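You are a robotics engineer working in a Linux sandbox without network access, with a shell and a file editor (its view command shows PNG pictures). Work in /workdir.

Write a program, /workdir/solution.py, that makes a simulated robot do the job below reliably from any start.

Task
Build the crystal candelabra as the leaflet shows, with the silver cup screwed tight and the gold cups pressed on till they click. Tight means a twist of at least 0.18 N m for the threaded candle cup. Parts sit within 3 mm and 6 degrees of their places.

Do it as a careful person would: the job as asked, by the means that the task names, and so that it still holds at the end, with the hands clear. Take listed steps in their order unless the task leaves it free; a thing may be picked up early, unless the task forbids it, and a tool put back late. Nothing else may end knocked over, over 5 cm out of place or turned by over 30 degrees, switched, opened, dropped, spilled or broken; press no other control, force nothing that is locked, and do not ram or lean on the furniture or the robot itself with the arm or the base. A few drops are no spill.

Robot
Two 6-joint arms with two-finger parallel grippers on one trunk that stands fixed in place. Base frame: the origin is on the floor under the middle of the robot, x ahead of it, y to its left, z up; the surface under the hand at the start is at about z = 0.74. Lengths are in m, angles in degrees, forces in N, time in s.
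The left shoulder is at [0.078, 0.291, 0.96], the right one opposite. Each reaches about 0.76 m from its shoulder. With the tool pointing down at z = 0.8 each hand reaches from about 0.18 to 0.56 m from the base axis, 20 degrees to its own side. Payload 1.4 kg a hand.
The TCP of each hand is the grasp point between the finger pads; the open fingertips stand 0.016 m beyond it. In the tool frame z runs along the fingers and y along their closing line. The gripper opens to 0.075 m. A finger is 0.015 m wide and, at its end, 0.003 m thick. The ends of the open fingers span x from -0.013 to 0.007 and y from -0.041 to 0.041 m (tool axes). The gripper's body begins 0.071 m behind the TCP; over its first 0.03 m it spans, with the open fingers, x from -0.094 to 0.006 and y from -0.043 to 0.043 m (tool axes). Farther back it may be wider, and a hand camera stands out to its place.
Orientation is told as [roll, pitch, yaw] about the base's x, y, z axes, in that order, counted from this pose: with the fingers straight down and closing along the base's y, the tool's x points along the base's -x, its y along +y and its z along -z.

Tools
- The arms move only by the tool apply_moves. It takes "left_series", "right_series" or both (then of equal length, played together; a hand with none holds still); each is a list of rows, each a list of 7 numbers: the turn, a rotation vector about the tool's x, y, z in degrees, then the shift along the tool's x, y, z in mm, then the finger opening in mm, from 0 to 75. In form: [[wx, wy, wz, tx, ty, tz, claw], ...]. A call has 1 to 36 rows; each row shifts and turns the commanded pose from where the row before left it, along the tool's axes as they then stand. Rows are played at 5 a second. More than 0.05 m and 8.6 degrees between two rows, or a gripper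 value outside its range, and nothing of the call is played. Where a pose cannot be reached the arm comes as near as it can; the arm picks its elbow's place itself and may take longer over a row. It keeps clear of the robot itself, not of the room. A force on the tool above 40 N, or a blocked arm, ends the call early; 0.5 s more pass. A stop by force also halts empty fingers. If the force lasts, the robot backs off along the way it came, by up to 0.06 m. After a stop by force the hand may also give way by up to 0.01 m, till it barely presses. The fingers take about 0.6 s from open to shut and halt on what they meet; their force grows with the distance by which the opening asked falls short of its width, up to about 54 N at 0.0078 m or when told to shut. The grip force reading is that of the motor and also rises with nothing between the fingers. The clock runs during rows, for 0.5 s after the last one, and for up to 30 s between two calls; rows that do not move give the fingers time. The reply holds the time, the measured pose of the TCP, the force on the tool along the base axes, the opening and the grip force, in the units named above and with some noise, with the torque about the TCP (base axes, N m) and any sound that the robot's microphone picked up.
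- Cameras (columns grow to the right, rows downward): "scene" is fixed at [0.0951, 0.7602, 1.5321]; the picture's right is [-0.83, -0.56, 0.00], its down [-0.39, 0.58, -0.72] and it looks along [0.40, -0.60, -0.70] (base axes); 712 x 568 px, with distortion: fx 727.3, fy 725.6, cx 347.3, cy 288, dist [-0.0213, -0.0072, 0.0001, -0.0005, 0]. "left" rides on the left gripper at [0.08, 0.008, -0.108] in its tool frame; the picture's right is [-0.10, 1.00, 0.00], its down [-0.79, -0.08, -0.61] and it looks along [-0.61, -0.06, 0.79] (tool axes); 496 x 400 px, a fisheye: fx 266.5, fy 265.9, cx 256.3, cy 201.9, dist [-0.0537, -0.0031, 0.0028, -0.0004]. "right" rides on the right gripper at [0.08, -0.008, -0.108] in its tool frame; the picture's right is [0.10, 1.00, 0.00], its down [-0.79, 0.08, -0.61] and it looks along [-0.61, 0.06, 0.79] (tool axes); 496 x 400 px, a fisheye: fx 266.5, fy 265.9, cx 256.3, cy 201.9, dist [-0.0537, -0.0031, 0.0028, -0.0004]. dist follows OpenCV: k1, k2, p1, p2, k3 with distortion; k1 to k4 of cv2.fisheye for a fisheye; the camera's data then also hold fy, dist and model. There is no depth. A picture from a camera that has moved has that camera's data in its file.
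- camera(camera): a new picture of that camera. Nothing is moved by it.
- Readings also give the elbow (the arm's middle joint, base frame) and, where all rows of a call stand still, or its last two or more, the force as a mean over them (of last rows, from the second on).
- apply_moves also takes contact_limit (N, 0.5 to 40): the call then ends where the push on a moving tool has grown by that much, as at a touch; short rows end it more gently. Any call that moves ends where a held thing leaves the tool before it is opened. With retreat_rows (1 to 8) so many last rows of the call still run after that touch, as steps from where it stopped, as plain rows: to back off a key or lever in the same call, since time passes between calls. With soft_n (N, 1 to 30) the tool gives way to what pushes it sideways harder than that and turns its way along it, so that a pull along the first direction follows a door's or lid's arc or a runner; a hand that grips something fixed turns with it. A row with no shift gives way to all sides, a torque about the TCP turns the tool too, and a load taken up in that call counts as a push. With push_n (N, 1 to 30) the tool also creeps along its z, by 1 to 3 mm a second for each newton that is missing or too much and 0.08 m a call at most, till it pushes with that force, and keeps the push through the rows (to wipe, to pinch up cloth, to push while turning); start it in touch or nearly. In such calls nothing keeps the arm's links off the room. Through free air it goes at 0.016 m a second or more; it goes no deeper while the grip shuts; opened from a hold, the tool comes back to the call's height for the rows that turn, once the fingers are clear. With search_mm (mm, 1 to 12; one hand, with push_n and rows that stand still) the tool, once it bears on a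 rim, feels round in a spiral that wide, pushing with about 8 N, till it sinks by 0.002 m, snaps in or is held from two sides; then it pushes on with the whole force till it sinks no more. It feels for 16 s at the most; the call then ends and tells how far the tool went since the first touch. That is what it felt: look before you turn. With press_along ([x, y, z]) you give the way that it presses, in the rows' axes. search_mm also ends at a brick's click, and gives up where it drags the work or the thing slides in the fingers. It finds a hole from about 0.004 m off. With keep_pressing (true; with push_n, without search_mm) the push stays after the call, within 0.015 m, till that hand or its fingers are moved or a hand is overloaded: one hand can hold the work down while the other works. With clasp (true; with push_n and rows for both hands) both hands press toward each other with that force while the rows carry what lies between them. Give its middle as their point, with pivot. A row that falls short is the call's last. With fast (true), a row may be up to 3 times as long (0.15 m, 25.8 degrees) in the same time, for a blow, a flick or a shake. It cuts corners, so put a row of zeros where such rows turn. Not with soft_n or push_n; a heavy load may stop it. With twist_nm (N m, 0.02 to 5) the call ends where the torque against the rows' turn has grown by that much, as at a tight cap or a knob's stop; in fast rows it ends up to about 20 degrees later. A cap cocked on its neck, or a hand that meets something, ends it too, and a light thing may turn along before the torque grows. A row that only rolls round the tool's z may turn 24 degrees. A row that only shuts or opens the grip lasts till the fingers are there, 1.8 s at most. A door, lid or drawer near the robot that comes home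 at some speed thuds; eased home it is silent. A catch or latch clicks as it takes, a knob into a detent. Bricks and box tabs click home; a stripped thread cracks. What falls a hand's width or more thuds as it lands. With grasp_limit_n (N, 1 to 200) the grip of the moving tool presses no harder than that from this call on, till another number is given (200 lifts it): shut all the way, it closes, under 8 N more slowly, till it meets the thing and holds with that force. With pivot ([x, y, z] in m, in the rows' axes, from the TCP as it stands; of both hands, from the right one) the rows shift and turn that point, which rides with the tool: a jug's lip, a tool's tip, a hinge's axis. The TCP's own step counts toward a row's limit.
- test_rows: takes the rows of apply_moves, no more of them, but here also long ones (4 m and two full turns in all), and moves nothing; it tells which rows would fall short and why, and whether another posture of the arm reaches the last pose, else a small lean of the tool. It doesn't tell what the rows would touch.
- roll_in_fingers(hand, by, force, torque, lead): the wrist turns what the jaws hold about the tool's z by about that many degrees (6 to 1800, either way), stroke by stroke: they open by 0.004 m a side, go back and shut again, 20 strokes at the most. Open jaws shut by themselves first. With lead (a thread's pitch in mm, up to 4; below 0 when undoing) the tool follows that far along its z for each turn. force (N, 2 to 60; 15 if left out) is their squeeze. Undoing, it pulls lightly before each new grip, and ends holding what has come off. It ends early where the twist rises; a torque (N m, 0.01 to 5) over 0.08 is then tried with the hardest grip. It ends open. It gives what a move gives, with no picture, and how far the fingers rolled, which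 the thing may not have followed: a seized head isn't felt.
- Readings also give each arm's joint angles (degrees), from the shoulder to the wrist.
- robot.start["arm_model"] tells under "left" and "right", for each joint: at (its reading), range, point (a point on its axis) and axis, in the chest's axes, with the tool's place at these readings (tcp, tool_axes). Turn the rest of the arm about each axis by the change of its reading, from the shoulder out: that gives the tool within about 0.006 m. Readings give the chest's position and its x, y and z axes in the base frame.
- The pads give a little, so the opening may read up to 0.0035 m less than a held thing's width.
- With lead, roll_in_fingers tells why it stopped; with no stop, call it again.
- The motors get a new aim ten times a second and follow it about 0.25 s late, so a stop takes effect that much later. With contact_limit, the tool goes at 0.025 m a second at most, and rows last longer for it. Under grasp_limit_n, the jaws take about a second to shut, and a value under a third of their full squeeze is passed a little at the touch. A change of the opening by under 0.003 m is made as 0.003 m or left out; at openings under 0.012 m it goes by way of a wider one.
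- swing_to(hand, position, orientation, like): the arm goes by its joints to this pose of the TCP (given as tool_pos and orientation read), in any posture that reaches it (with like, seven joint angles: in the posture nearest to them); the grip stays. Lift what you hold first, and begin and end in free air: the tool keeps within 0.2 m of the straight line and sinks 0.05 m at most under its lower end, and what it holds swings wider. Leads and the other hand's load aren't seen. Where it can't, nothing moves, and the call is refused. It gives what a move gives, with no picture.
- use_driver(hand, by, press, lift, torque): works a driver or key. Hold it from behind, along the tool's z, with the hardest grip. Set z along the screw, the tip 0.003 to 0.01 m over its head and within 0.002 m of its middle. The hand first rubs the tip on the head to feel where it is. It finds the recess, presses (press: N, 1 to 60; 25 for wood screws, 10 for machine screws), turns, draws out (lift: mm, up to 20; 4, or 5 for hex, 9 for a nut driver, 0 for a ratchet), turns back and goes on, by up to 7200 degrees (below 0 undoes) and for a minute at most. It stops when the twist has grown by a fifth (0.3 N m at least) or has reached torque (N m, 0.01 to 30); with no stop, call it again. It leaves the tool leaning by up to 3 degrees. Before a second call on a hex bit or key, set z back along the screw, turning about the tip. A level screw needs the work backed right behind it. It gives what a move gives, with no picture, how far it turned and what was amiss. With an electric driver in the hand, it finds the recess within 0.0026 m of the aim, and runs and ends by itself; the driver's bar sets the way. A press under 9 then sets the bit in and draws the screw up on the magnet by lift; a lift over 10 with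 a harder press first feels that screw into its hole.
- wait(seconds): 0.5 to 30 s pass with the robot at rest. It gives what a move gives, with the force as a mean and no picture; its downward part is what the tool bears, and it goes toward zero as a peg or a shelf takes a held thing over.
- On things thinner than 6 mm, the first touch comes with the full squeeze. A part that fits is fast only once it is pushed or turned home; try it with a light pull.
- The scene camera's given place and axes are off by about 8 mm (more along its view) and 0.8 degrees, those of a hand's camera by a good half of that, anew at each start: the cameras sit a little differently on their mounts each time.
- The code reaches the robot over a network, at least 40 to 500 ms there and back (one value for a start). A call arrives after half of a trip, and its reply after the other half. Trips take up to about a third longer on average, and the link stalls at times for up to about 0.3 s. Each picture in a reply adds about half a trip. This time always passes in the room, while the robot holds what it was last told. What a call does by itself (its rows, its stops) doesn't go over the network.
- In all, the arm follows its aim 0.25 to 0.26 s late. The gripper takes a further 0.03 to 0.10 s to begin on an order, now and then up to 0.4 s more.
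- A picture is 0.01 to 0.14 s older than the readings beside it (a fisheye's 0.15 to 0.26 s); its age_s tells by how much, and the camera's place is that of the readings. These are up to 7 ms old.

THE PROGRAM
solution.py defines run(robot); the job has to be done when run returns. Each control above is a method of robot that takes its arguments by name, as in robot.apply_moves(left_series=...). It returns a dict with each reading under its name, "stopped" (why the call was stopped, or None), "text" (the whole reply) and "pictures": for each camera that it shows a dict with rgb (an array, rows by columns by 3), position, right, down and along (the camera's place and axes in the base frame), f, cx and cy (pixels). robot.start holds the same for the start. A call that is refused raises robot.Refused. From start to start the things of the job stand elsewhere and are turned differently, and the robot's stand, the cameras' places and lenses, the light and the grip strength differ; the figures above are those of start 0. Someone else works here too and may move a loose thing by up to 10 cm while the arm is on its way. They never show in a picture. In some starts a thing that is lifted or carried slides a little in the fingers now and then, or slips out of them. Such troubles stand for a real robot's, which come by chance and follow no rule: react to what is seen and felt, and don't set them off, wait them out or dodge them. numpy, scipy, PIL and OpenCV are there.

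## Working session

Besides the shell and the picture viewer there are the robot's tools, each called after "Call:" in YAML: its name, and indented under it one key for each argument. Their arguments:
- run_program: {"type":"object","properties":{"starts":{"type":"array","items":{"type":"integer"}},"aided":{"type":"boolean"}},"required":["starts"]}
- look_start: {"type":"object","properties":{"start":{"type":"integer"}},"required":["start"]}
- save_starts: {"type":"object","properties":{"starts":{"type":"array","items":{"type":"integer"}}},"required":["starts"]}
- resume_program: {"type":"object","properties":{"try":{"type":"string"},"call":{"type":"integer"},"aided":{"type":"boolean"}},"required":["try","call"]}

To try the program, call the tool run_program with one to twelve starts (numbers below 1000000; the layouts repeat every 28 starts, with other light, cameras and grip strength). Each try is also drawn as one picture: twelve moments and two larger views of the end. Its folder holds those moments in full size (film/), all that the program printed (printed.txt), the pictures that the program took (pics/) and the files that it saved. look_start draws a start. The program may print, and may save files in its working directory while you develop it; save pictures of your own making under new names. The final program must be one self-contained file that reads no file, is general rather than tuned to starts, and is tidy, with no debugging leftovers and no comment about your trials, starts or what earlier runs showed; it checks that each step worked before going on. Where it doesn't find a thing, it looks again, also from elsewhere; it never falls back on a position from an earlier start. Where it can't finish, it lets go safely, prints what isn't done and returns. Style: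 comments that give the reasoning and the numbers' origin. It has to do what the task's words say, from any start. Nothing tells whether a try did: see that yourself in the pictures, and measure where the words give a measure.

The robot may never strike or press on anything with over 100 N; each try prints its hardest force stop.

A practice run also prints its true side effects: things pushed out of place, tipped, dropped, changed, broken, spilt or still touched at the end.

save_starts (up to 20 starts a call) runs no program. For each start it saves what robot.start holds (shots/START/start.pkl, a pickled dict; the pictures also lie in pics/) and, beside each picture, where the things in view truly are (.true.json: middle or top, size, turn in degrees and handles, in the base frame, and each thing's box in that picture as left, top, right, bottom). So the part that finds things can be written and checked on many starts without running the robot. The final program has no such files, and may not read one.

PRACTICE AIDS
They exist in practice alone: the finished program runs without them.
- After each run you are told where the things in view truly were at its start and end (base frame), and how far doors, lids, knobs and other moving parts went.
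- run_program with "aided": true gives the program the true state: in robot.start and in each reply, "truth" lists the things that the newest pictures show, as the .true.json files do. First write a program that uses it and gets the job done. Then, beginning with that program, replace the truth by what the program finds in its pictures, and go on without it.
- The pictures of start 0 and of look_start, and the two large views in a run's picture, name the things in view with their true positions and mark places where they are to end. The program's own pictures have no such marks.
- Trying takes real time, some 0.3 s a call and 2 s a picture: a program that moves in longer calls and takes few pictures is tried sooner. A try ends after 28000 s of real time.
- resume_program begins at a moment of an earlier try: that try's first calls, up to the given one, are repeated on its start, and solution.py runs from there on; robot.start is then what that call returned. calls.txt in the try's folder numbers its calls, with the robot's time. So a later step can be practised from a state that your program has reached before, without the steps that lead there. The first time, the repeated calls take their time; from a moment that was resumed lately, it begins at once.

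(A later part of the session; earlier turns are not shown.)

```bash
cd /workdir; wc -l src/*.py; cat tmp/build.sh
```

```text
    12 src/00_head.py
   278 src/10_kin.py
    74 src/20_cam.py
   177 src/30_shapes.py
    71 src/32_parts.py
   172 src/40_fit.py
   115 src/45_calib.py
   161 src/47_chart.py
   267 src/50_motion.py
   183 src/55_grips.py
   143 src/60_rig.py
   216 src/62_survey.py
   251 src/64_handle.py
   336 src/66_seat.py
   243 src/70_build.py
    78 src/x_base.py
   131 src/x_dev.py
  2908 total
#!/bin/bash
# build.sh [extra files...]: solution.py = numbered modules + extras
cd /workdir && cat src/[0-9]*.py "$@" > solution.py && python3 -c "compile(open('solution.py').read(),'s','exec')"
```

```bash
cd /workdir; cat src/00_head.py src/10_kin.py src/20_cam.py
```

```text
import collections
import functools
import math

import cv2
import numpy as np
from scipy import ndimage
from scipy.sparse.csgraph import dijkstra
from scipy.spatial import ConvexHull, cKDTree
from scipy.spatial.distance import cdist
from scipy.spatial.transform import Rotation

# ======================================================================================
# Small helpers. Lengths are metres and angles radians unless a name says otherwise.
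# ======================================================================================

MM = 0.001
DEG = math.pi / 180
TABLE = 0.74
UP = np.array([0.0, 0.0, 1.0])
HANDS = ("left", "right")
SIDE = {"left": 1.0, "right": -1.0}
OTHER = {"left": "right", "right": "left"}


class Trouble(Exception):
    """A step did not work out; the caller may look again and retry."""


class Surprise(Trouble):
    """A thing is not where it was thought to be; the way that was tried is not at fault."""


class Slip(Surprise):
    """A part has left the fingers."""


class NoWay(Trouble):
    """An arm cannot get to a posture; nothing has moved."""


def norm(v):
    return np.linalg.norm(v, axis=-1)


def unit(v):
    return v / np.maximum(norm(v), 1e-12)[..., None]


def wrap(angle, period=2 * math.pi):
    return (angle + period / 2) % period - period / 2


def flat(angle):
    """The level unit vector with this heading."""
    return np.stack([np.cos(angle), np.sin(angle), np.zeros_like(angle)], -1)


def about(axis, angle):
    """Rotation matrices about the coordinate axis 0, 1 or 2."""
    c, s = np.cos(angle), np.sin(angle)
    i, j = (axis + 1) % 3, (axis + 2) % 3
    R = np.zeros(np.shape(angle) + (3, 3))
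    R[..., axis, axis] = 1
    R[..., i, i], R[..., i, j], R[..., j, i], R[..., j, j] = c, -s, s, c
    return R


def turn(rotvec):
    return Rotation.from_rotvec(rotvec).as_matrix()


def rotvec(R):
    return Rotation.from_matrix(R).as_rotvec()


def skew(v):
    return np.cross(np.eye(3), v[..., None, :])


def swing(a, b):
    """The smallest rotation that takes the unit vector a to b."""
    axis = np.cross(a, b)
    return turn(unit(axis) * math.atan2(norm(axis), a @ b))


def angle_between(a, b):
    return np.arctan2(norm(np.cross(a, b)), (a * b).sum(-1))


def attitude(heading, lean, bank=0.0):
    """Tool axes: fingers leaning from straight down toward a heading, banked about them."""
    return about(2, heading) @ about(1, math.pi - np.asarray(lean)) @ about(2, bank)


def apply(R, v):
    return (R @ np.asarray(v, float)[..., None])[..., 0]


class Pose:
    """One rigid placement or a stack of them: axes R (as columns) and origin p."""

    def __init__(self, R, p):
        self.R, self.p = np.asarray(R, float), np.asarray(p, float)

    def __matmul__(self, other):
        if isinstance(other, Pose):
            return Pose(self.R @ other.R, self.p + apply(self.R, other.p))
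        return self.p + (np.asarray(other) @ self.R.T if self.R.ndim == 2 else apply(self.R, other))

    def __getitem__(self, index):
        count = np.broadcast_shapes(self.R.shape[:-2], self.p.shape[:-1])
        return Pose(np.broadcast_to(self.R, count + (3, 3))[index], np.broadcast_to(self.p, count + (3,))[index])

    @staticmethod
    def stack(poses):
        return Pose([pose.R for pose in poses], [pose.p for pose in poses])

    def inv(self):
        back = self.R.swapaxes(-1, -2)
        return Pose(back, -apply(back, self.p))

    def local(self, points):
        return (points - self.p) @ self.R if self.R.ndim == 2 else apply(self.R.swapaxes(-1, -2), points - self.p)

    def shifted(self, shift):
        return Pose(self.R, self.p + shift)

    def turned(self, R, pivot):
        return Pose(R @ self.R, pivot + apply(R, self.p - pivot))

    def minus(self, other):
        """The turn and the shift (base axes) that lead from the other pose to this one."""
        return np.r_[rotvec(self.R @ other.R.T), self.p - other.p]

    def plus(self, move):
        return Pose(turn(move[..., :3]) @ self.R, self.p + move[..., 3:])

    @property
    def axis(self):
        return self.R[..., 2]


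# ======================================================================================
# The arms. The link lengths are those of robot.start["arm_model"], turned back to the
# posture with the upper arm upright and the forearm and fingers pointing ahead; the six
# angles here count from that posture, with the same signs for both arms.
# ======================================================================================

LINKS = np.array([[0, 0, 0], [0.02, 0, 0], [0, 0, 0.264], [0.245, 0, 0.06], [0.074, 0, 0], [0, 0, 0]])
JOINT_AXES = (2, 1, 1, 1, 2, 0)
TOOL_AXES = np.array([[0.0, 0, 1], [0, 1, 0], [-1, 0, 0]])
WRIST = np.array([-0.044, 0, -0.1663])  # where the last two joint axes cross, in the tool frame
LOWEST = np.array([-148, -88, -88, -88, -88, -118]) * DEG
HIGHEST = np.array([148, 118, 85, 88, 88, 118]) * DEG
# The controller keeps the readings within that range; the joints' own stops go by the true angles, which are
# known to about this much.
DOUBT = 2 * DEG
# From here on the elbow is within 2 mm of full stretch, where the force reading runs wild.
STRETCHED = -66 * DEG
# How stiffly the joints follow their command (N m per rad), from their lag under a known weight.
STIFFNESS = np.array([400, 400, 450, 14, 12, 10])
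NO_LOAD = np.zeros(6)
# Rough mass (kg) and its middle for the links from the upper arm on. They only shape the sag,
# whose size the calibration finds.
LINK_MASSES = ((1.5, (0, 0, 0.13)), (1.0, (0.125, 0, 0.05)), (0.45, (0.055, 0, 0.04)),
               (0.4, (0.035, 0, 0)), (0.65, (0.065, 0, 0)))


def stated_base(hand):
    """The arm's first axis, at the height of its shoulder."""
    return Pose(np.eye(3), [0.06, 0.3 * SIDE[hand], 0.96])


def link_frames(base, q):
    """Origins (..., 6, 3) and axes (..., 6, 3, 3) of the links at joint angles q (..., 6)."""
    R, p = base.R, base.p + np.zeros(q.shape[:-1] + (3,))
    origins, axes = [], []
    for k in range(6):
        p = p + R @ LINKS[k]
        R = R @ about(JOINT_AXES[k], q[..., k])
        origins.append(p)
        axes.append(R)
    return np.stack(origins, -2), np.stack(axes, -3)


def forward(base, q):
    origins, axes = link_frames(base, q)
    R = axes[..., 5, :, :] @ TOOL_AXES
    return Pose(R, origins[..., 5, :] - R @ WRIST)


def inverse(base, tool):
    """Joint angles (elbow up) for one or many tool poses; NaN where out of reach."""
    w = base.local(tool.p + tool.R @ WRIST)
    yaw = np.arctan2(w[..., 1], w[..., 0])
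    L = about(2, -yaw) @ base.R.T @ tool.R @ TOOL_AXES.T
    pitch = np.arctan2(-L[..., 2, 0], L[..., 0, 0])
    x = np.hypot(w[..., 0], w[..., 1]) - LINKS[1, 0] - LINKS[4, 0] * np.cos(pitch)
    z = w[..., 2] + LINKS[4, 0] * np.sin(pitch)
    upper, fore, far = LINKS[2, 2], norm(LINKS[3]), np.hypot(x, z)
    with np.errstate(invalid="ignore"):
        lift = np.arctan2(x, z) - np.arccos((upper**2 + far**2 - fore**2) / (2 * upper * far))
        elbow = math.pi - np.arccos((upper**2 + fore**2 - far**2) / (2 * upper * fore))
    elbow = elbow - math.atan2(LINKS[3, 0], LINKS[3, 2])
    return np.stack([yaw, lift, elbow, pitch - lift - elbow, np.arcsin(np.clip(L[..., 1, 0], -1, 1)),
                     np.arctan2(-L[..., 1, 2], L[..., 1, 1])], -1)


def joint_axes(axes):
    return np.stack([axes[..., k, :, JOINT_AXES[k]] for k in range(6)], -2)


def gravity_torque(base, q):
    origins, axes = link_frames(base, q)
    along, torque = joint_axes(axes), np.zeros(q.shape)
    for k, (mass, middle) in enumerate(LINK_MASSES, 1):
        lever = (origins[..., k, :] + axes[..., k, :, :] @ middle)[..., None, :] - origins[..., :k + 1, :]
        torque[..., :k + 1] += (along[..., :k + 1, :] * np.cross(lever, -9.81 * mass * UP)).sum(-1)
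    return torque


def load_torque(base, q, load):
    """The joint torques from a load: a force on the hand (base axes) and where it acts (tool frame)."""
    origins, axes = link_frames(base, q)
    lever = (forward(base, q) @ load[3:])[..., None, :] - origins
    return (joint_axes(axes) * np.cross(lever, load[:3])).sum(-1)


def camera_mount(hand):
    """The camera's stated place in the tool frame (axes: right, down, along)."""
    s = SIDE[hand]
    along, right = unit(np.array([-0.609, -0.0597 * s, 0.791])), np.array([-0.0975 * s, 0.9952, 0])
    down = unit(np.cross(along, right))
    return Pose(np.stack([np.cross(down, along), down, along], 1), [0.08, 0.008 * s, -0.108])


class ArmModel:
    """Where an arm truly is for its readings.

    The joints read with an offset and give under the arm's weight, the camera sits off its mount
    and the arm off its stand. `errors` holds 6 offsets, 6 sags (rad per N m), the mount's turn
    and shift, and the stand's turn and shift.
    """

    # Usual values and scatter of these errors, from fits to a few hundred pictures.
    USUAL = np.r_[np.zeros(6), np.array([0, 0.035, 0.04, 0.3, 0.8, 0]) * DEG, np.zeros(6),
                  0, -1.15 * DEG, 0, 4 * MM, 0, -5.5 * MM]
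    SCATTER = np.r_[np.array([0.5, 0.5, 0.5, 2, 2, 3]) * DEG, np.array([1e-3, 0.01, 0.01, 0.05, 0.2, 1e-3]) * DEG,
                    [0.3 * DEG] * 3, 6 * MM, 2.5 * MM, 6 * MM, [0.3 * DEG] * 3, [5 * MM] * 3]

    def __init__(self, hand):
        self.hand, self.stated = hand, stated_base(hand)
        self.set(self.USUAL.copy())

    def set(self, errors):
        mount = camera_mount(self.hand)
        self.errors = errors
        self.mount = Pose(turn(errors[12:15]) @ mount.R, mount.p + errors[15:18])
        self.base = Pose(turn(errors[18:21]), self.stated.p + errors[21:24])

    def torque(self, q, load):
        return gravity_torque(self.base, q) + load_torque(self.base, q, load)

    def true_joints(self, read, torque):
        return read + self.errors[:6] + self.errors[6:12] * torque

    def read_joints(self, true, load):
        read = true - self.errors[:6]
        return read - self.errors[6:12] * self.torque(read, load)

    def camera(self, read, torque):
        return forward(self.base, self.true_joints(read, torque)) @ self.mount

    def camera_slopes(self, read, torque):
        """How the camera turns and shifts (6 rows, base axes) with each of the errors."""
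        origins, axes = link_frames(self.base, self.true_joints(read, torque))
        along, tool, eye = joint_axes(axes), axes[5] @ TOOL_AXES, self.camera(read, torque).p
        joints = np.c_[along, np.cross(along, eye - origins)].T
        zero, one = np.zeros((3, 3)), np.eye(3)
        return np.c_[joints, joints * torque, np.r_[tool, zero], np.r_[zero, tool],
                     np.r_[one, -skew(eye - self.base.p)], np.r_[zero, one]]

    def slack(self, q):
        """How far the true angles q are from the nearest joint stop; negative when out of reach."""
        read, true = (np.minimum(angles - LOWEST, HIGHEST - angles).min(-1) for angles in (q - self.errors[:6], q))
        # Near full stretch a millimetre takes twice as much of the elbow's angle as elsewhere, or more.
        return np.nan_to_num(np.minimum.reduce([read, true - DOUBT, (q[..., 2] - STRETCHED) / 2]), nan=-1.0)


# ======================================================================================
# Pictures, and the calibration of both arms from them
# ======================================================================================

class Picture:
    """One picture of a hand camera with the camera's true place."""

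    def __init__(self, data, model, gap, others=(), load=NO_LOAD):
        self.model, self.hand, self.others = model, model.hand, list(others)
        self.rgb = np.asarray(data["rgb"], np.uint8)
        self.focal = np.array([data["f"], data["fy"]])
        self.middle = np.array([data["cx"], data["cy"]])
        self.bend = np.r_[np.asarray(data["dist"], float)[::-1], 1.0]
        axes = np.array([data["right"], data["down"], data["along"]]).T
        told = Pose(turn(rotvec(axes)), data["position"])
        self.read = inverse(model.stated, told @ camera_mount(self.hand).inv())
        self.torque = model.torque(self.read, load)
        self.place()
        self.free = self.off_gripper(gap)

    def edges(self):
        return EdgeMap(self.rgb)

    def off_gripper(self, gap):
        """The pixels that show neither the hand's own gripper nor the black rim of the fisheye."""
        lit = cv2.blur(self.rgb.max(2), (3, 3)) > 14
        rows, columns = np.indices(lit.shape)
        centre = np.hypot(columns - self.middle[0], rows - self.middle[1]) < 0.9 * self.focal[0]
        free = cv2.erode((lit | centre).astype(np.uint8), np.ones((9, 9), np.uint8), borderValue=0)
        return self.blank(free, gripper(self.hand, self.tool, gap)[:3])

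    def blank(self, mask, bodies):
        """Clear the pixels of a mask that show these bodies, and three more all round."""
        for body in bodies:
            for solid in body.shape.solids:
                local = self.camera.local(body.pose @ solid.creases[0])
                if len(local := local[local[:, 2] > 0]):
                    outline = cv2.convexHull((self.pixels(local) * 4).astype(np.int32))
                    cv2.fillConvexPoly(mask, outline, 0, shift=2)
                    cv2.polylines(mask, [outline], True, 0, 6, shift=2)
        return mask

    def place(self, nudge=np.zeros(6)):
        """Place the camera by the arm's model, nudged by a small turn and shift."""
        camera = self.model.camera(self.read, self.torque)
        self.camera = Pose(turn(nudge[:3]) @ camera.R, camera.p + nudge[3:])
        self.tool = self.camera @ self.model.mount.inv()

    def pixels(self, local):
        """Pixels of points given in the camera's own axes (OpenCV's fisheye model)."""
        off = np.hypot(local[..., 0], local[..., 1])
        theta = np.arctan2(off, local[..., 2])
        reach = theta * np.polyval(self.bend, np.minimum(theta, 1.4) ** 2) / np.maximum(off, 1e-9)
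        return self.middle + self.focal * local[..., :2] * reach[..., None]

    def project(self, points):
        return self.pixels(self.camera.local(points))

    def local_rays(self, pixels):
        xy = (pixels - self.middle) / self.focal
        theta = reach = np.maximum(norm(xy), 1e-9)
        for _ in range(8):
            theta = reach / np.polyval(self.bend, theta**2)
        return np.concatenate([xy * (np.sin(theta) / reach)[..., None], np.cos(theta)[..., None]], -1)

    def rays(self, pixels):
        return self.local_rays(pixels) @ self.camera.R.T

    def on_level(self, pixels, z):
        rays = self.rays(pixels)
        return self.camera.p + rays * ((z - self.camera.p[2]) / np.minimum(rays[..., 2], -1e-3))[..., None]
```

```bash
cd /workdir; tmp/build.sh src/x_dev.py; : > tmp/CK; cat src/50_motion.py src/55_grips.py
```

```text
# ======================================================================================
# Keeping clear of things, and moving an arm
# ======================================================================================

class Obstacles:
    """Surface dots to keep clear of, sorted into cells so that most can be ruled out at once."""

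    def __init__(self, dots):
        dots = np.concatenate([[(0, 0, -1.0)], *dots])
        cells, index, self.counts = np.unique(np.floor(dots / (16 * MM)) @ [1, 1e3, 1e6],
                                              return_inverse=True, return_counts=True)
        self.dots, self.firsts = dots[np.argsort(index)], np.cumsum(self.counts) - self.counts
        low, high = np.minimum.reduceat(self.dots, self.firsts), np.maximum.reduceat(self.dots, self.firsts)
        self.centres, self.radii = (low + high) / 2, norm(high - low) / 2

    def gap(self, body, within):
        """The body's distance from the dots at each of its poses, told only up to `within`."""
        poses = body.pose[...]
        gaps, middles, reach = np.full(len(poses.p), within), poses @ body.shape.middle, body.shape.radius + within
        beyond = np.maximum(middles.min(0, initial=9) - self.centres, self.centres - middles.max(0, initial=-9)).max(1)
        cells = np.nonzero(beyond < self.radii + reach)[0]
        pose, cell = np.nonzero(cdist(middles, self.centres[cells]) < self.radii[cells] + reach)
        cell = cells[cell]
        rough = body.shape.distance(poses[pose].local(self.centres[cell]))
        np.minimum.at(gaps, pose, rough + self.radii[cell])
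        near = (rough - self.radii[cell] < gaps[pose]) & (gaps[pose] > 0)
        pose, cell = pose[near], cell[near]
        counts = self.counts[cell]
        dot = np.repeat(self.firsts[cell] - np.cumsum(counts) + counts, counts) + np.arange(counts.sum())
        pose = np.repeat(pose, counts)
        np.minimum.at(gaps, pose, body.shape.distance(poses[pose].local(self.dots[dot])))
        return gaps


def height(body):
    """How far the body's lowest point is above the table."""
    return body.pose.p[..., 2] + (body.pose.R[..., 2, :] @ body.shape.hull.T).min(-1) - TABLE


def off_trunk(body):
    """How far a body is from where the controller would hold it off the robot itself.

    Postures that it refuses come within about 0.025 m of a bench (x up to 0.153, z up to 0.855) or of
    the arms' stands on it (0.054 m round each first axis, z up to 1.005).
    """
    x, y, z = np.moveaxis(body.pose.p[..., None, :] + body.shape.corners @ body.pose.R.swapaxes(-1, -2), -1, 0)
    stand = np.hypot(np.maximum(np.hypot(x - 0.06, np.abs(y) - 0.3) - 0.054, 0), np.maximum(z - 1.005, 0))
    return np.minimum(np.hypot(np.maximum(x - 0.153, 0), np.maximum(z - 0.855, 0)), stand).min(-1) - 0.022


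def ways_out(tool):
    """Directions in which an open hand may leave what stands between its fingers."""
    level = unit(tool.axis * [1, 1, 0] - 0.01 * tool.R[:, 0])
    return unit(np.array([-tool.axis, UP - tool.axis, UP, -level, 0.3 * UP - level]))


def joint_line(a, b, step):
    """Postures from a (left out) to b, so that no part of the arm moves much more than a step between two."""
    count = max(1, math.ceil(norm((b - a) * JOINT_LEVERS) / step))
    return a + (b - a) * (np.arange(1, count + 1) / count)[:, None]


JOINT_LEVERS = np.array([0.5, 0.5, 0.45, 0.25, 0.2, 0.14])  # about how far the hand is from each axis


class Arm:
    """One arm in true coordinates, with the part that it holds."""

    def __init__(self, rig, hand):
        self.rig, self.hand, self.model = rig, hand, ArmModel(hand)
        self.aim, self.claw = self.read, 75 * MM
        # The part in the fingers, its pose in the tool frame, the grip that was meant, and the gap that it gave.
        self.held = self.in_hand = self.grip = self.width = None
        self.load = NO_LOAD  # what the command makes up for
        self.shunned = np.zeros((0, 6))  # postures in which the present step has failed

    @property
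    def other(self):
        return self.rig.arms[OTHER[self.hand]]

    def reading(self, name):
        return np.asarray(self.rig.reading[f"{self.hand}_{name}"], float)

    @property
    def read(self):
        roll, pitch, yaw = self.reading("orientation") * DEG
        return Pose(about(2, yaw) @ about(1, pitch) @ about(0, roll) @ np.diag([-1.0, 1, -1]), self.reading("tool_pos"))

    @property
    def q(self):
        read = inverse(self.model.stated, self.read)
        return self.model.true_joints(read, self.model.torque(read, self.load))

    @property
    def tool(self):
        return forward(self.model.base, self.q)

    @property
    def gap(self):
        return float(self.reading("finger_gap"))

    def joints(self, tool):
        return inverse(self.model.base, tool)

    def bodies(self, q=None, gap=None, cargo=None):
        """Fingers, palm, camera, links and any cargo (a body in the tool frame), now or at the given postures."""
        q = self.q if q is None else q
        origins, axes = link_frames(self.model.base, q)
        links = [Body(shape, Pose(axes[..., k, :, :], origins[..., k, :])) for k, shape in LINK_SHAPES.items()]
        gap = gap if gap is not None else self.gap if self.held else self.claw
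        tool = forward(self.model.base, q)
        return gripper(self.hand, tool, gap) + links + ([Body(cargo.shape, tool @ cargo.pose)] if cargo else [])

    def clearance(self, q, obstacles, gap=None, cargo=None, within=0.03, table=True):
        """For each posture, how far the arm and its cargo are from table, trunk and obstacles."""
        bodies = self.bodies(q, gap, cargo)
        clear = np.minimum.reduce([height(body) for body in bodies if table] + [np.full(len(q), within)]
                                  + [off_trunk(body) for body in bodies[:4] + bodies[6:]])
        for body in bodies:
            live = np.nonzero(clear > 0)[0]
            clear[live] = np.minimum(clear[live], obstacles.gap(Body(body.shape, body.pose[live]), within))
        return clear

    @property
    def cargo(self):
        return self.held and Body(self.held.shape, self.in_hand)

    def has_room(self, q, obstacles, margin):
        """Whether the arm can take all of these postures, and keeps a margin from things in them."""
        q = q.reshape(-1, 6)
        return self.model.slack(q).min() > 1 * DEG and self.clearance(q, obstacles, cargo=self.cargo).min() > margin

    def route(self, goal, obstacles, margin=18 * MM):
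        """A free way to a posture: straight if it can be, else over a roadmap whose legs are checked on demand."""
        if self.model.slack(goal) < -0.5 * DEG:
            raise NoWay(f"out of reach of the {self.hand} arm")
        ends = np.array([self.q, goal])
        room = self.clearance(ends, obstacles, cargo=self.cargo)
        room -= 0.3 * np.abs(room)

        def free(q):
            # Near an end that is itself close to something, the margin is only built up gradually.
            need = (room + cdist(q * JOINT_LEVERS, ends * JOINT_LEVERS) ** 2 / 1.5).min(1)
            return self.clearance(q, obstacles, cargo=self.cargo, within=margin) >= np.minimum(need, margin)

        nodes, random = ends, np.random.default_rng(0)
        blocked, known = {}, set()
        for spread in (0, 0.15, 0.3, 0.6):
            if spread:
                more = ends[0] + (ends[1] - ends[0]) * random.uniform(-0.1, 1.1, (150, 1)).clip(0, 1)
                more += random.normal(0, spread, more.shape) - np.array([0, 1, 0.5, -1, 0, 0]) * spread
                # The way out of a tight place is mostly straight back or up.
                for tool in (forward(self.model.base, end) for end in ends if len(nodes) == 2):
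                    out = ways_out(tool)[:, None] * np.array([0.03, 0.06, 0.11])[:, None]
                    more = np.r_[self.joints(tool.shifted(np.r_[out.reshape(-1, 3), out[:, 2] + 0.1 * UP])), more]
                more = more[self.model.slack(more) > 1 * DEG]
                nodes = np.r_[nodes, more[free(more)][:80]]
            cost, hands = cdist(nodes * JOINT_LEVERS, nodes * JOINT_LEVERS) + 0.05, forward(self.model.base, nodes).p
            legs, news = hands - hands[:, None], list(blocked.items())
            for _ in range(80):
                # Legs that take the hand past a place where another leg was blocked are tried later.
                for (i, k), place in news:
                    share = np.clip((legs * (place - hands)[:, None]).sum(2) / (norm(legs) ** 2 + 1e-9), 0, 1)
                    cost += 0.08 * np.exp(-(norm((hands - place)[:, None] + share[..., None] * legs) / 0.04) ** 2)
                    cost[i, k] = cost[k, i] = np.inf
                before, path = dijkstra(cost, indices=1, return_predecessors=True)[1], [0]
                if before[0] < 0:
                    break
                while path[-1] != 1:
                    path.append(before[path[-1]])
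                for leg in zip(path, path[1:]):
                    if leg not in known:
                        line = joint_line(nodes[leg[0]], nodes[leg[1]], 12 * MM)
                        if len(hits := line[~free(line)]):
                            news = [(leg, forward(self.model.base, hits[len(hits) // 2]).p)]
                            blocked.update(news)
                            break
                    known.add(leg)
                else:
                    return nodes[path]
        if margin > 5 * MM:
            return self.route(goal, obstacles, 0.45 * margin)
        raise NoWay(f"no free way for the {self.hand} arm")

    def rows(self, aims):
        """Rows that take the commanded pose through these poses."""
        return [[*np.r_[rotvec(last.R.T @ aim.R) / DEG, last.local(aim.p) / MM].tolist(), float(np.clip(self.claw / MM, 0, 75))]
                for last, aim in zip([self.aim] + aims, aims)]

    def play(self, aims, **options):
        """Command these poses in turn; returns why the move was stopped, if it was."""
        for some in (aims[first:first + 36] for first in range(0, len(aims), 36)):
            stopped = self.rig.call("apply_moves", **{f"{self.hand}_series": self.rows(some)}, **options)
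            if not stopped and "out of reach" in self.rig.reading["text"]:
                stopped = "held back by its reach"
            self.aim = self.command(self.q, self.load) if stopped else some[-1]
            if stopped and self.held:
                self.rig.call("wait", seconds=1)  # if the part is gone, the fingers shut meanwhile
            self.rig.check_hands()
            if stopped:
                return stopped
        return None

    def command(self, q, load):
        """What to ask of the soft joints so that they come to rest at q under this load."""
        lead = load_torque(self.model.base, q, load) / STIFFNESS
        return forward(self.model.stated, self.model.read_joints(q, load) - lead)

    @property
    def lag(self):
        """How far the tool trails its command for other reasons than its load: friction, or a touch."""
        return self.aim.minus(self.command(self.q, self.load))

    def follow(self, nodes):
        """Travel through these postures, at some two thirds of what a row may do."""
        # The commanded pose is only known by adding up rows; on average it has no lag.
        self.aim = self.aim.plus(-0.3 * self.lag)
        legs = [joint_line(a, b, 2 * MM) for a, b in zip(nodes, nodes[1:])]
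        corners = np.cumsum([len(leg) for leg in legs]) - 1
        dense, aims, last = self.command(np.concatenate(legs), self.load), [], self.aim
        for k in range(corners[-1] + 1):
            move = dense[k].minus(last)
            if k in corners or norm(move[:3]) > 7 * DEG or norm(move[3:]) > 35 * MM:
                aims.append(last := dense[k])
        if stopped := self.play(aims + [last]):
            raise Trouble(f"the {self.hand} arm was {stopped}")

    def line(self, start, goal, step=10 * MM):
        """Postures on the straight line from one tool pose (left out) to another."""
        move = goal.minus(start)
        count = max(1, math.ceil(norm(move[3:]) / step), math.ceil(norm(move[:3]) / (5 * DEG)))
        return self.joints(start.plus(move * (np.arange(1, count + 1) / count)[:, None]))

    def glide(self, goal, step=10 * MM, load=None):
        """Move the tool straight to a pose, keeping its present lag; a new load is taken up first."""
        lag, load, aims = self.lag, self.load if load is None else load, []
        ramp = int(norm(load[:3] - self.load[:3]) / 3)
        for k in range(ramp):
            force = self.load[:3] + (load[:3] - self.load[:3]) * (k + 1) / (ramp + 1)
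            aims.append(self.command(self.q, np.r_[force, load[3:]]).plus(lag))
        q = self.line(self.tool, goal, step)
        if self.model.slack(q).min() < -1 * DEG:
            raise Trouble(f"out of reach of the {self.hand} arm")
        line, self.load = self.command(q, load).plus(lag), load
        return self.play(aims + [line[k] for k in [*range(len(q)), -1]])

    def settle(self, goal, within=1 * MM, tries=3):
        """Work off what friction has left of a move."""
        for _ in range(tries):
            if norm(goal.p - self.tool.p) < within:
                break
            self.glide(goal)

    def weight(self, share=1.0):
        """The load of the part in the fingers."""
        weight, middle = WEIGHTS[self.held.shape]
        return np.r_[-UP * weight * share, self.in_hand @ (UP * middle * MM)]

    def relax(self):
        """Stop pressing on whatever the hand touches."""
        self.play([self.command(self.q, self.load)])

    def set_claw(self, opening, **options):
        self.claw = opening
        return self.play([self.aim], **options)



# ======================================================================================
# Choosing grips. Costs are in no unit: up to about 1 is comfortable, 3 is just possible.
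# ======================================================================================

SPINS = np.arange(36) * 10 * DEG
# Spots on the pad (x, z in the tool frame, mm) that may bear on a part, and what each costs: the
# nearer to the fingertips, the less pad there is round it.
PAD_SPOTS = (((-2, 1), 0.0), ((0, 6), 0.1), ((1, 9.5), 0.3), ((3, 11.5), 0.6), ((3, 13), 1.2))
# Where each part can be gripped: place (mm), width there (mm), heading of the fingers' plane, and
# whether the part can be put into its seat that way.
HOLDS = {
    FOOT: [((0, 0, 138), 7, 0, True)], LARGE_BALL: [((0, 0, 17), 41, 0, True)], SMALL_BALL: [((0, 0, 15), 35, 0, True)],
    RING: [((0, 0, 8), 27.5, 0, True)], DISH: [((0, 0, 8.5), 53.6, 0, True)],
    CANDLE: [((0, 0, 66), 20.4, 0, True), ((0, 0, 42), 20.4, 0, True)],
    DROP: [((0, 0, 52.5), 16, 0, True), ((0, 0, 27), 8.4, 0, False)],
    GOLD_CUP: [((0, 0, 25), 29, 0, True), ((0, 0, 4), 18, 0, False)],
    SILVER_CUP: [((0, 0, 31), 29, 0, True), ((0, 0, 7), 18, 0, False)],
    CROSS_ARM: [((0, -32, 8), 11, 90, True), ((0, -32, 8), 11, -90, True), ((-32, 0, 8), 11, 0, False), ((-32, 0, 8), 11, 180, False)]}
# Where a part can be pinched just to move it about: from and to which height (mm), its width there (mm),
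# and how far from square to its axis the fingers may close (degrees).
PINCHES = {DROP: [(52, 53, 16, 35), (18, 40, 8.4, 50), (27, 36, 8.4, 80)], LARGE_BALL: [(16, 22, 41, 33)],
           SMALL_BALL: [(14, 19, 35, 33)], RING: [(6, 9, 27.5, 15)], DISH: [(7, 9, 53.6, 8)], CANDLE: [(30, 75, 20.4, 25)],
           GOLD_CUP: [(18, 30, 29, 40)], SILVER_CUP: [(24, 36, 29, 40)]}
FLOOR = 1.2 * MM  # how near to the table the open fingertips may be planned

# A way to hold a part: the tool's pose in the part's frame, the place that is gripped and its width, the spot of
# the pads that bears on it, and a cost. The pitch is 0 with the fingers pointing down the part's axis and grows
# as they lean forward. `seats` tells whether the part can be seated that way, `square` whether it is no mere pinch.
Grip = collections.namedtuple("Grip", "tool place width spot cost pitch seats square")
Grip.__hash__, Grip.__eq__ = object.__hash__, object.__eq__
# A grip at one place: the tool's pose there, the offset from which the hand comes, how far the fingers are
# open, and how much higher than that pose it has to begin for the open fingers to clear the table.
Reach = collections.namedtuple("Reach", "cost arm part grip tool way opening lift")


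def square_grip(hold, pitch, spot, cost):
    place, width, heading, seats = hold
    R, place, spot = attitude(heading * DEG, pitch * DEG), np.array(place) * MM, np.array([spot[0], 0, spot[1]]) * MM
    return Grip(Pose(R, place - R @ spot), place, width * MM, spot, cost, pitch, seats, True)


@functools.cache
def grips_of(shape):
    """The grips in which the fingers close on the intended place and the part stays off the palm."""
    def fits(grip):
        gaps = [body.distance(shape.dots).min() for body in gripper("left", grip.tool, grip.width + 2 * MM)]
        return min(gaps[:2]) > 0 and min(gaps[2:]) > 4 * MM

    grips = (square_grip(hold, pitch, *spot) for hold in HOLDS[shape] for pitch in range(-180, 180, 6) for spot in PAD_SPOTS)
    return list(filter(fits, grips))


def strain(arm, q, spare=0.0):
    """A cost for postures near the end of an arm's range; inf when out of reach, or with less than this to spare."""
    slack = arm.model.slack(q) - spare
    return np.where(slack > 2 * DEG, np.maximum(1 - slack / (14 * DEG), 0) ** 2 * 1.5, np.inf)


def crowding(clear, least=1.5 * MM):
    """A cost for passing close to things."""
    return np.where(clear > least, np.maximum(1 - clear / (9 * MM), 0) ** 2 * 2, np.inf)


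def finger_height(tools, opening):
    return np.minimum(*[height(finger) for finger in gripper("left", tools, opening)[:2]])


def confinement(arm, tool, opening, obstacles):
    """A cost for a tool pose in a pocket, such as under the cross arm: by the narrows on the best straight way into the open."""
    if arm.clearance(arm.joints(tool)[None], obstacles, opening, within=20 * MM, table=False)[0] > 18 * MM:
        return 0.0
    q = arm.joints(tool.shifted(ways_out(tool)[:, None] * np.array([15, 30, 45, 60, 85, 110])[:, None] * MM))
    ok, clear = arm.model.slack(q) > 1 * DEG, np.zeros(q.shape[:2])
    clear[ok] = arm.clearance(q[ok], obstacles, opening, within=20 * MM, table=False)
    return min(2 * crowding(np.minimum.accumulate(clear, 1)[clear > 18 * MM].max(initial=0) - 4 * MM), 4)


def ranked(arm, tools, cost, opening, obstacles, kind=None, band=0.0, putting=False):
    """Add to the costs of tool poses what it takes an arm to get there and away.

    Gives (cost, index, offset to come from) for the best pose of each kind, as far as it is within `band`
    of the best of all, cheapest first. Checking for room is slow, so it is done for promising poses only.
    """
    q, kind = arm.joints(tools), np.zeros(len(cost), int) if kind is None else kind
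    # The wrist should be turned no further than need be, above all where the work is fine.
    # There it also has to be able to right a part that sits a few degrees off in the fingers.
    cost = cost + strain(arm, q, 2 * DEG * putting) + (0.4 if putting else 0.15) * np.nan_to_num(q[:, 4:] ** 2).sum(1)
    cost += 3 * np.exp(-(cdist(np.nan_to_num(q) * JOINT_LEVERS, arm.shunned * JOINT_LEVERS) / 0.1) ** 2).sum(1)
    todo, best, found = np.nonzero(np.isfinite(cost))[0], np.full(kind.max(initial=0) + 1, np.inf), {}
    over = [height(body) for body in gripper(arm.hand, tools[todo], opening[todo])]
    cost[todo] += np.where(np.minimum(*over[:2]) > 0.99 * FLOOR, crowding(over[2]) + crowding(over[3] - 2 * MM), np.inf)
    todo, batch = todo[np.argsort(cost[todo])], 60
    while len(todo := todo[cost[todo] < np.minimum(best[kind[todo]], best.min() + band)]):
        some, todo, batch = todo[:batch], todo[batch:], min(2 * batch, 1000)
        cost[some] += crowding(arm.clearance(q[some], obstacles, opening[some], within=9 * MM, table=False))
        some = some[cost[some] < np.minimum(best[kind[some]], best.min() + band)]
        back = -tools.axis[some, None]
        ways = 0 * back + 30 * MM * UP if putting else 40 * MM * unit(np.concatenate([UP + back, 0 * back + UP, back], 1))
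        path = arm.joints(tools[some, None, None].shifted(ways[:, :, None] * np.array([0.25, 0.6, 1])[:, None]))
        trip = strain(arm, path)
        ok = np.isfinite(trip)
        gaps = np.broadcast_to(opening[some, None, None], ok.shape)[ok]
        trip[ok] += crowding(arm.clearance(path[ok], obstacles, gaps, within=9 * MM, table=False))
        trip = trip.max(2) + 0.05 * np.arange(ways.shape[1])
        totals, ways = cost[some] + 0.5 * trip.min(1), ways[np.arange(len(some)), trip.argmin(1)]
        for i in np.argsort(totals):
            k, total = some[i], totals[i]
            if not putting and total < min(best[kind[k]], best.min() + band):
                total += confinement(arm, tools[k].shifted(ways[i]), opening[k], obstacles)
            if total < best[kind[k]]:
                best[kind[k]], found[kind[k]] = total, (total, k, ways[i])
    return sorted(entry for entry in found.values() if entry[0] <= best.min() + band)


def spins_for(part, grips):
    """The turns about a part's own axis at which each grip is worth trying (turns x grips)."""
    if abs(part.pose.axis[2]) > 0.98:
        return SPINS[::18, None] if part.shape is CROSS_ARM else SPINS[:, None]
    # On a part that lies, the fingers close level at just two turns.
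    up, across = part.pose.R[2], np.array([grip.tool.R[:, 1] for grip in grips])
    middle = math.atan2(up[1], up[0]) - np.arctan2(across[:, 1], across[:, 0])
    return np.array([middle + (side * 90 + bank) * DEG for side in (1, -1) for bank in (0, -10, 10, -20, 20)])


def reaches(arm, part, costs, obstacles, band=0.0, putting=False):
    """How an arm can grip a part where it is, or is to be put, cheapest first; `costs` maps the grips to try to theirs."""
    grips = list(costs)
    if not grips:
        return []
    spins, kind = (a.ravel() for a in np.broadcast_arrays(spins_for(part, grips), np.arange(len(grips))))
    tools = part.pose @ Pose(about(2, spins), np.zeros(3)) @ Pose.stack([grip.tool for grip in grips])[kind]
    cost = np.array(list(costs.values()))[kind] + 3 * np.abs(tools.R[:, 2, 1])
    opening = np.minimum(np.array([grip.width for grip in grips])[kind] + (10 if putting else 15) * MM, 75 * MM)
    return [Reach(total, arm, part, grips[kind[k]], tools[k], way, opening[k], 0.0)
            for total, k, way in ranked(arm, tools, cost, opening, obstacles, kind, band, putting)]


def pinch(arm, part, obstacles, random):
    """The best of many random pinches, for a part that lies too far or too near to something for a square grip.

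    The fingers may close aslant to the part, which then turns between them, and on a slope; the lower
    fingertip then sweeps the table while the hand comes down.
    """
    rows, best = np.array(PINCHES[part.shape], float), None
    ahead = math.atan2(*(part.middle - arm.model.base.p)[1::-1])
    for round_ in range(7):
        if best and round_ % 2:
            numbers = (chosen + random.normal(0, 0.03, (10000, 8)) * random.uniform(0.2, 1.5, (10000, 1))).clip(0, 0.999)
        elif best and best.cost < 3.5:
            break
        else:
            numbers = random.random((200000, 8))
        row, along, heading, lean, roll, inward, across, spare = numbers.T
        low, high, width, most = (rows[(row * len(rows)).astype(int)] * [MM, MM, MM, DEG]).T
        heading = (heading - 0.5) * 240 * DEG
        R = attitude(ahead + heading, lean * 62 * DEG, heading + (roll - 0.5) * 280 * DEG)
        skew_, slope = np.abs(np.arcsin(R[:, :, 1] @ part.pose.axis)), np.abs(np.arcsin(R[:, 2, 1]))
        # The spot lies 2 to 12 mm in from the pad's end, and the pad widens from 9 mm there at 45 degrees.
        inward, spare = (2 + 10 * inward**2) * MM, (7 + 11 * spare) * MM
        across = 2 * MM + across * (4 * MM + inward)
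        depth = np.minimum.reduce([inward, across, (9 * MM + inward - across) * 0.7])
        spot, place = np.c_[7 * MM - across, 0 * across, 16 * MM - inward], UP * (low + (high - low) * along)[:, None]
        tools = Pose(R, part.pose @ place - apply(R, spot))
        live = np.nonzero((skew_ < most) & (slope < 40 * DEG) & np.isfinite(arm.joints(tools)).all(1))[0]
        live = live[finger_height(tools[live], width[live] - 1 * MM) > 0.5 * MM]
        # A slender part that lies aslant between the pads, which are some 12 mm wide there, needs more room.
        opening = (width + spare + 12 * MM * np.sin(skew_)) / np.cos(skew_) if part.shape is DROP else width + spare
        opening = np.minimum(opening[live], 75 * MM)
        lift = np.maximum(FLOOR - finger_height(tools[live], opening), 0)
        cost = ((skew_ / (45 * DEG)) ** 2 + (slope / (30 * DEG)) ** 2 + (3 * MM / depth) ** 2 + (8 * MM / spare) ** 2)[live]
        cost[cost > (best.cost if best else np.inf)] = np.inf
        for total, i, way in ranked(arm, tools[live].shifted(UP * lift[:, None]), cost, opening, obstacles):
            if not best or total < best.cost:
                k = live[i]
                grip = Grip(part.pose.inv() @ tools[k], place[k], width[k], spot[k], cost[i], None, False, False)
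                best, chosen = Reach(total, arm, part, grip, tools[k], way, opening[i], lift[i]), numbers[k]
    return best


def cheapest(options):
    return min(filter(None, options), key=lambda option: option[0], default=None)
```

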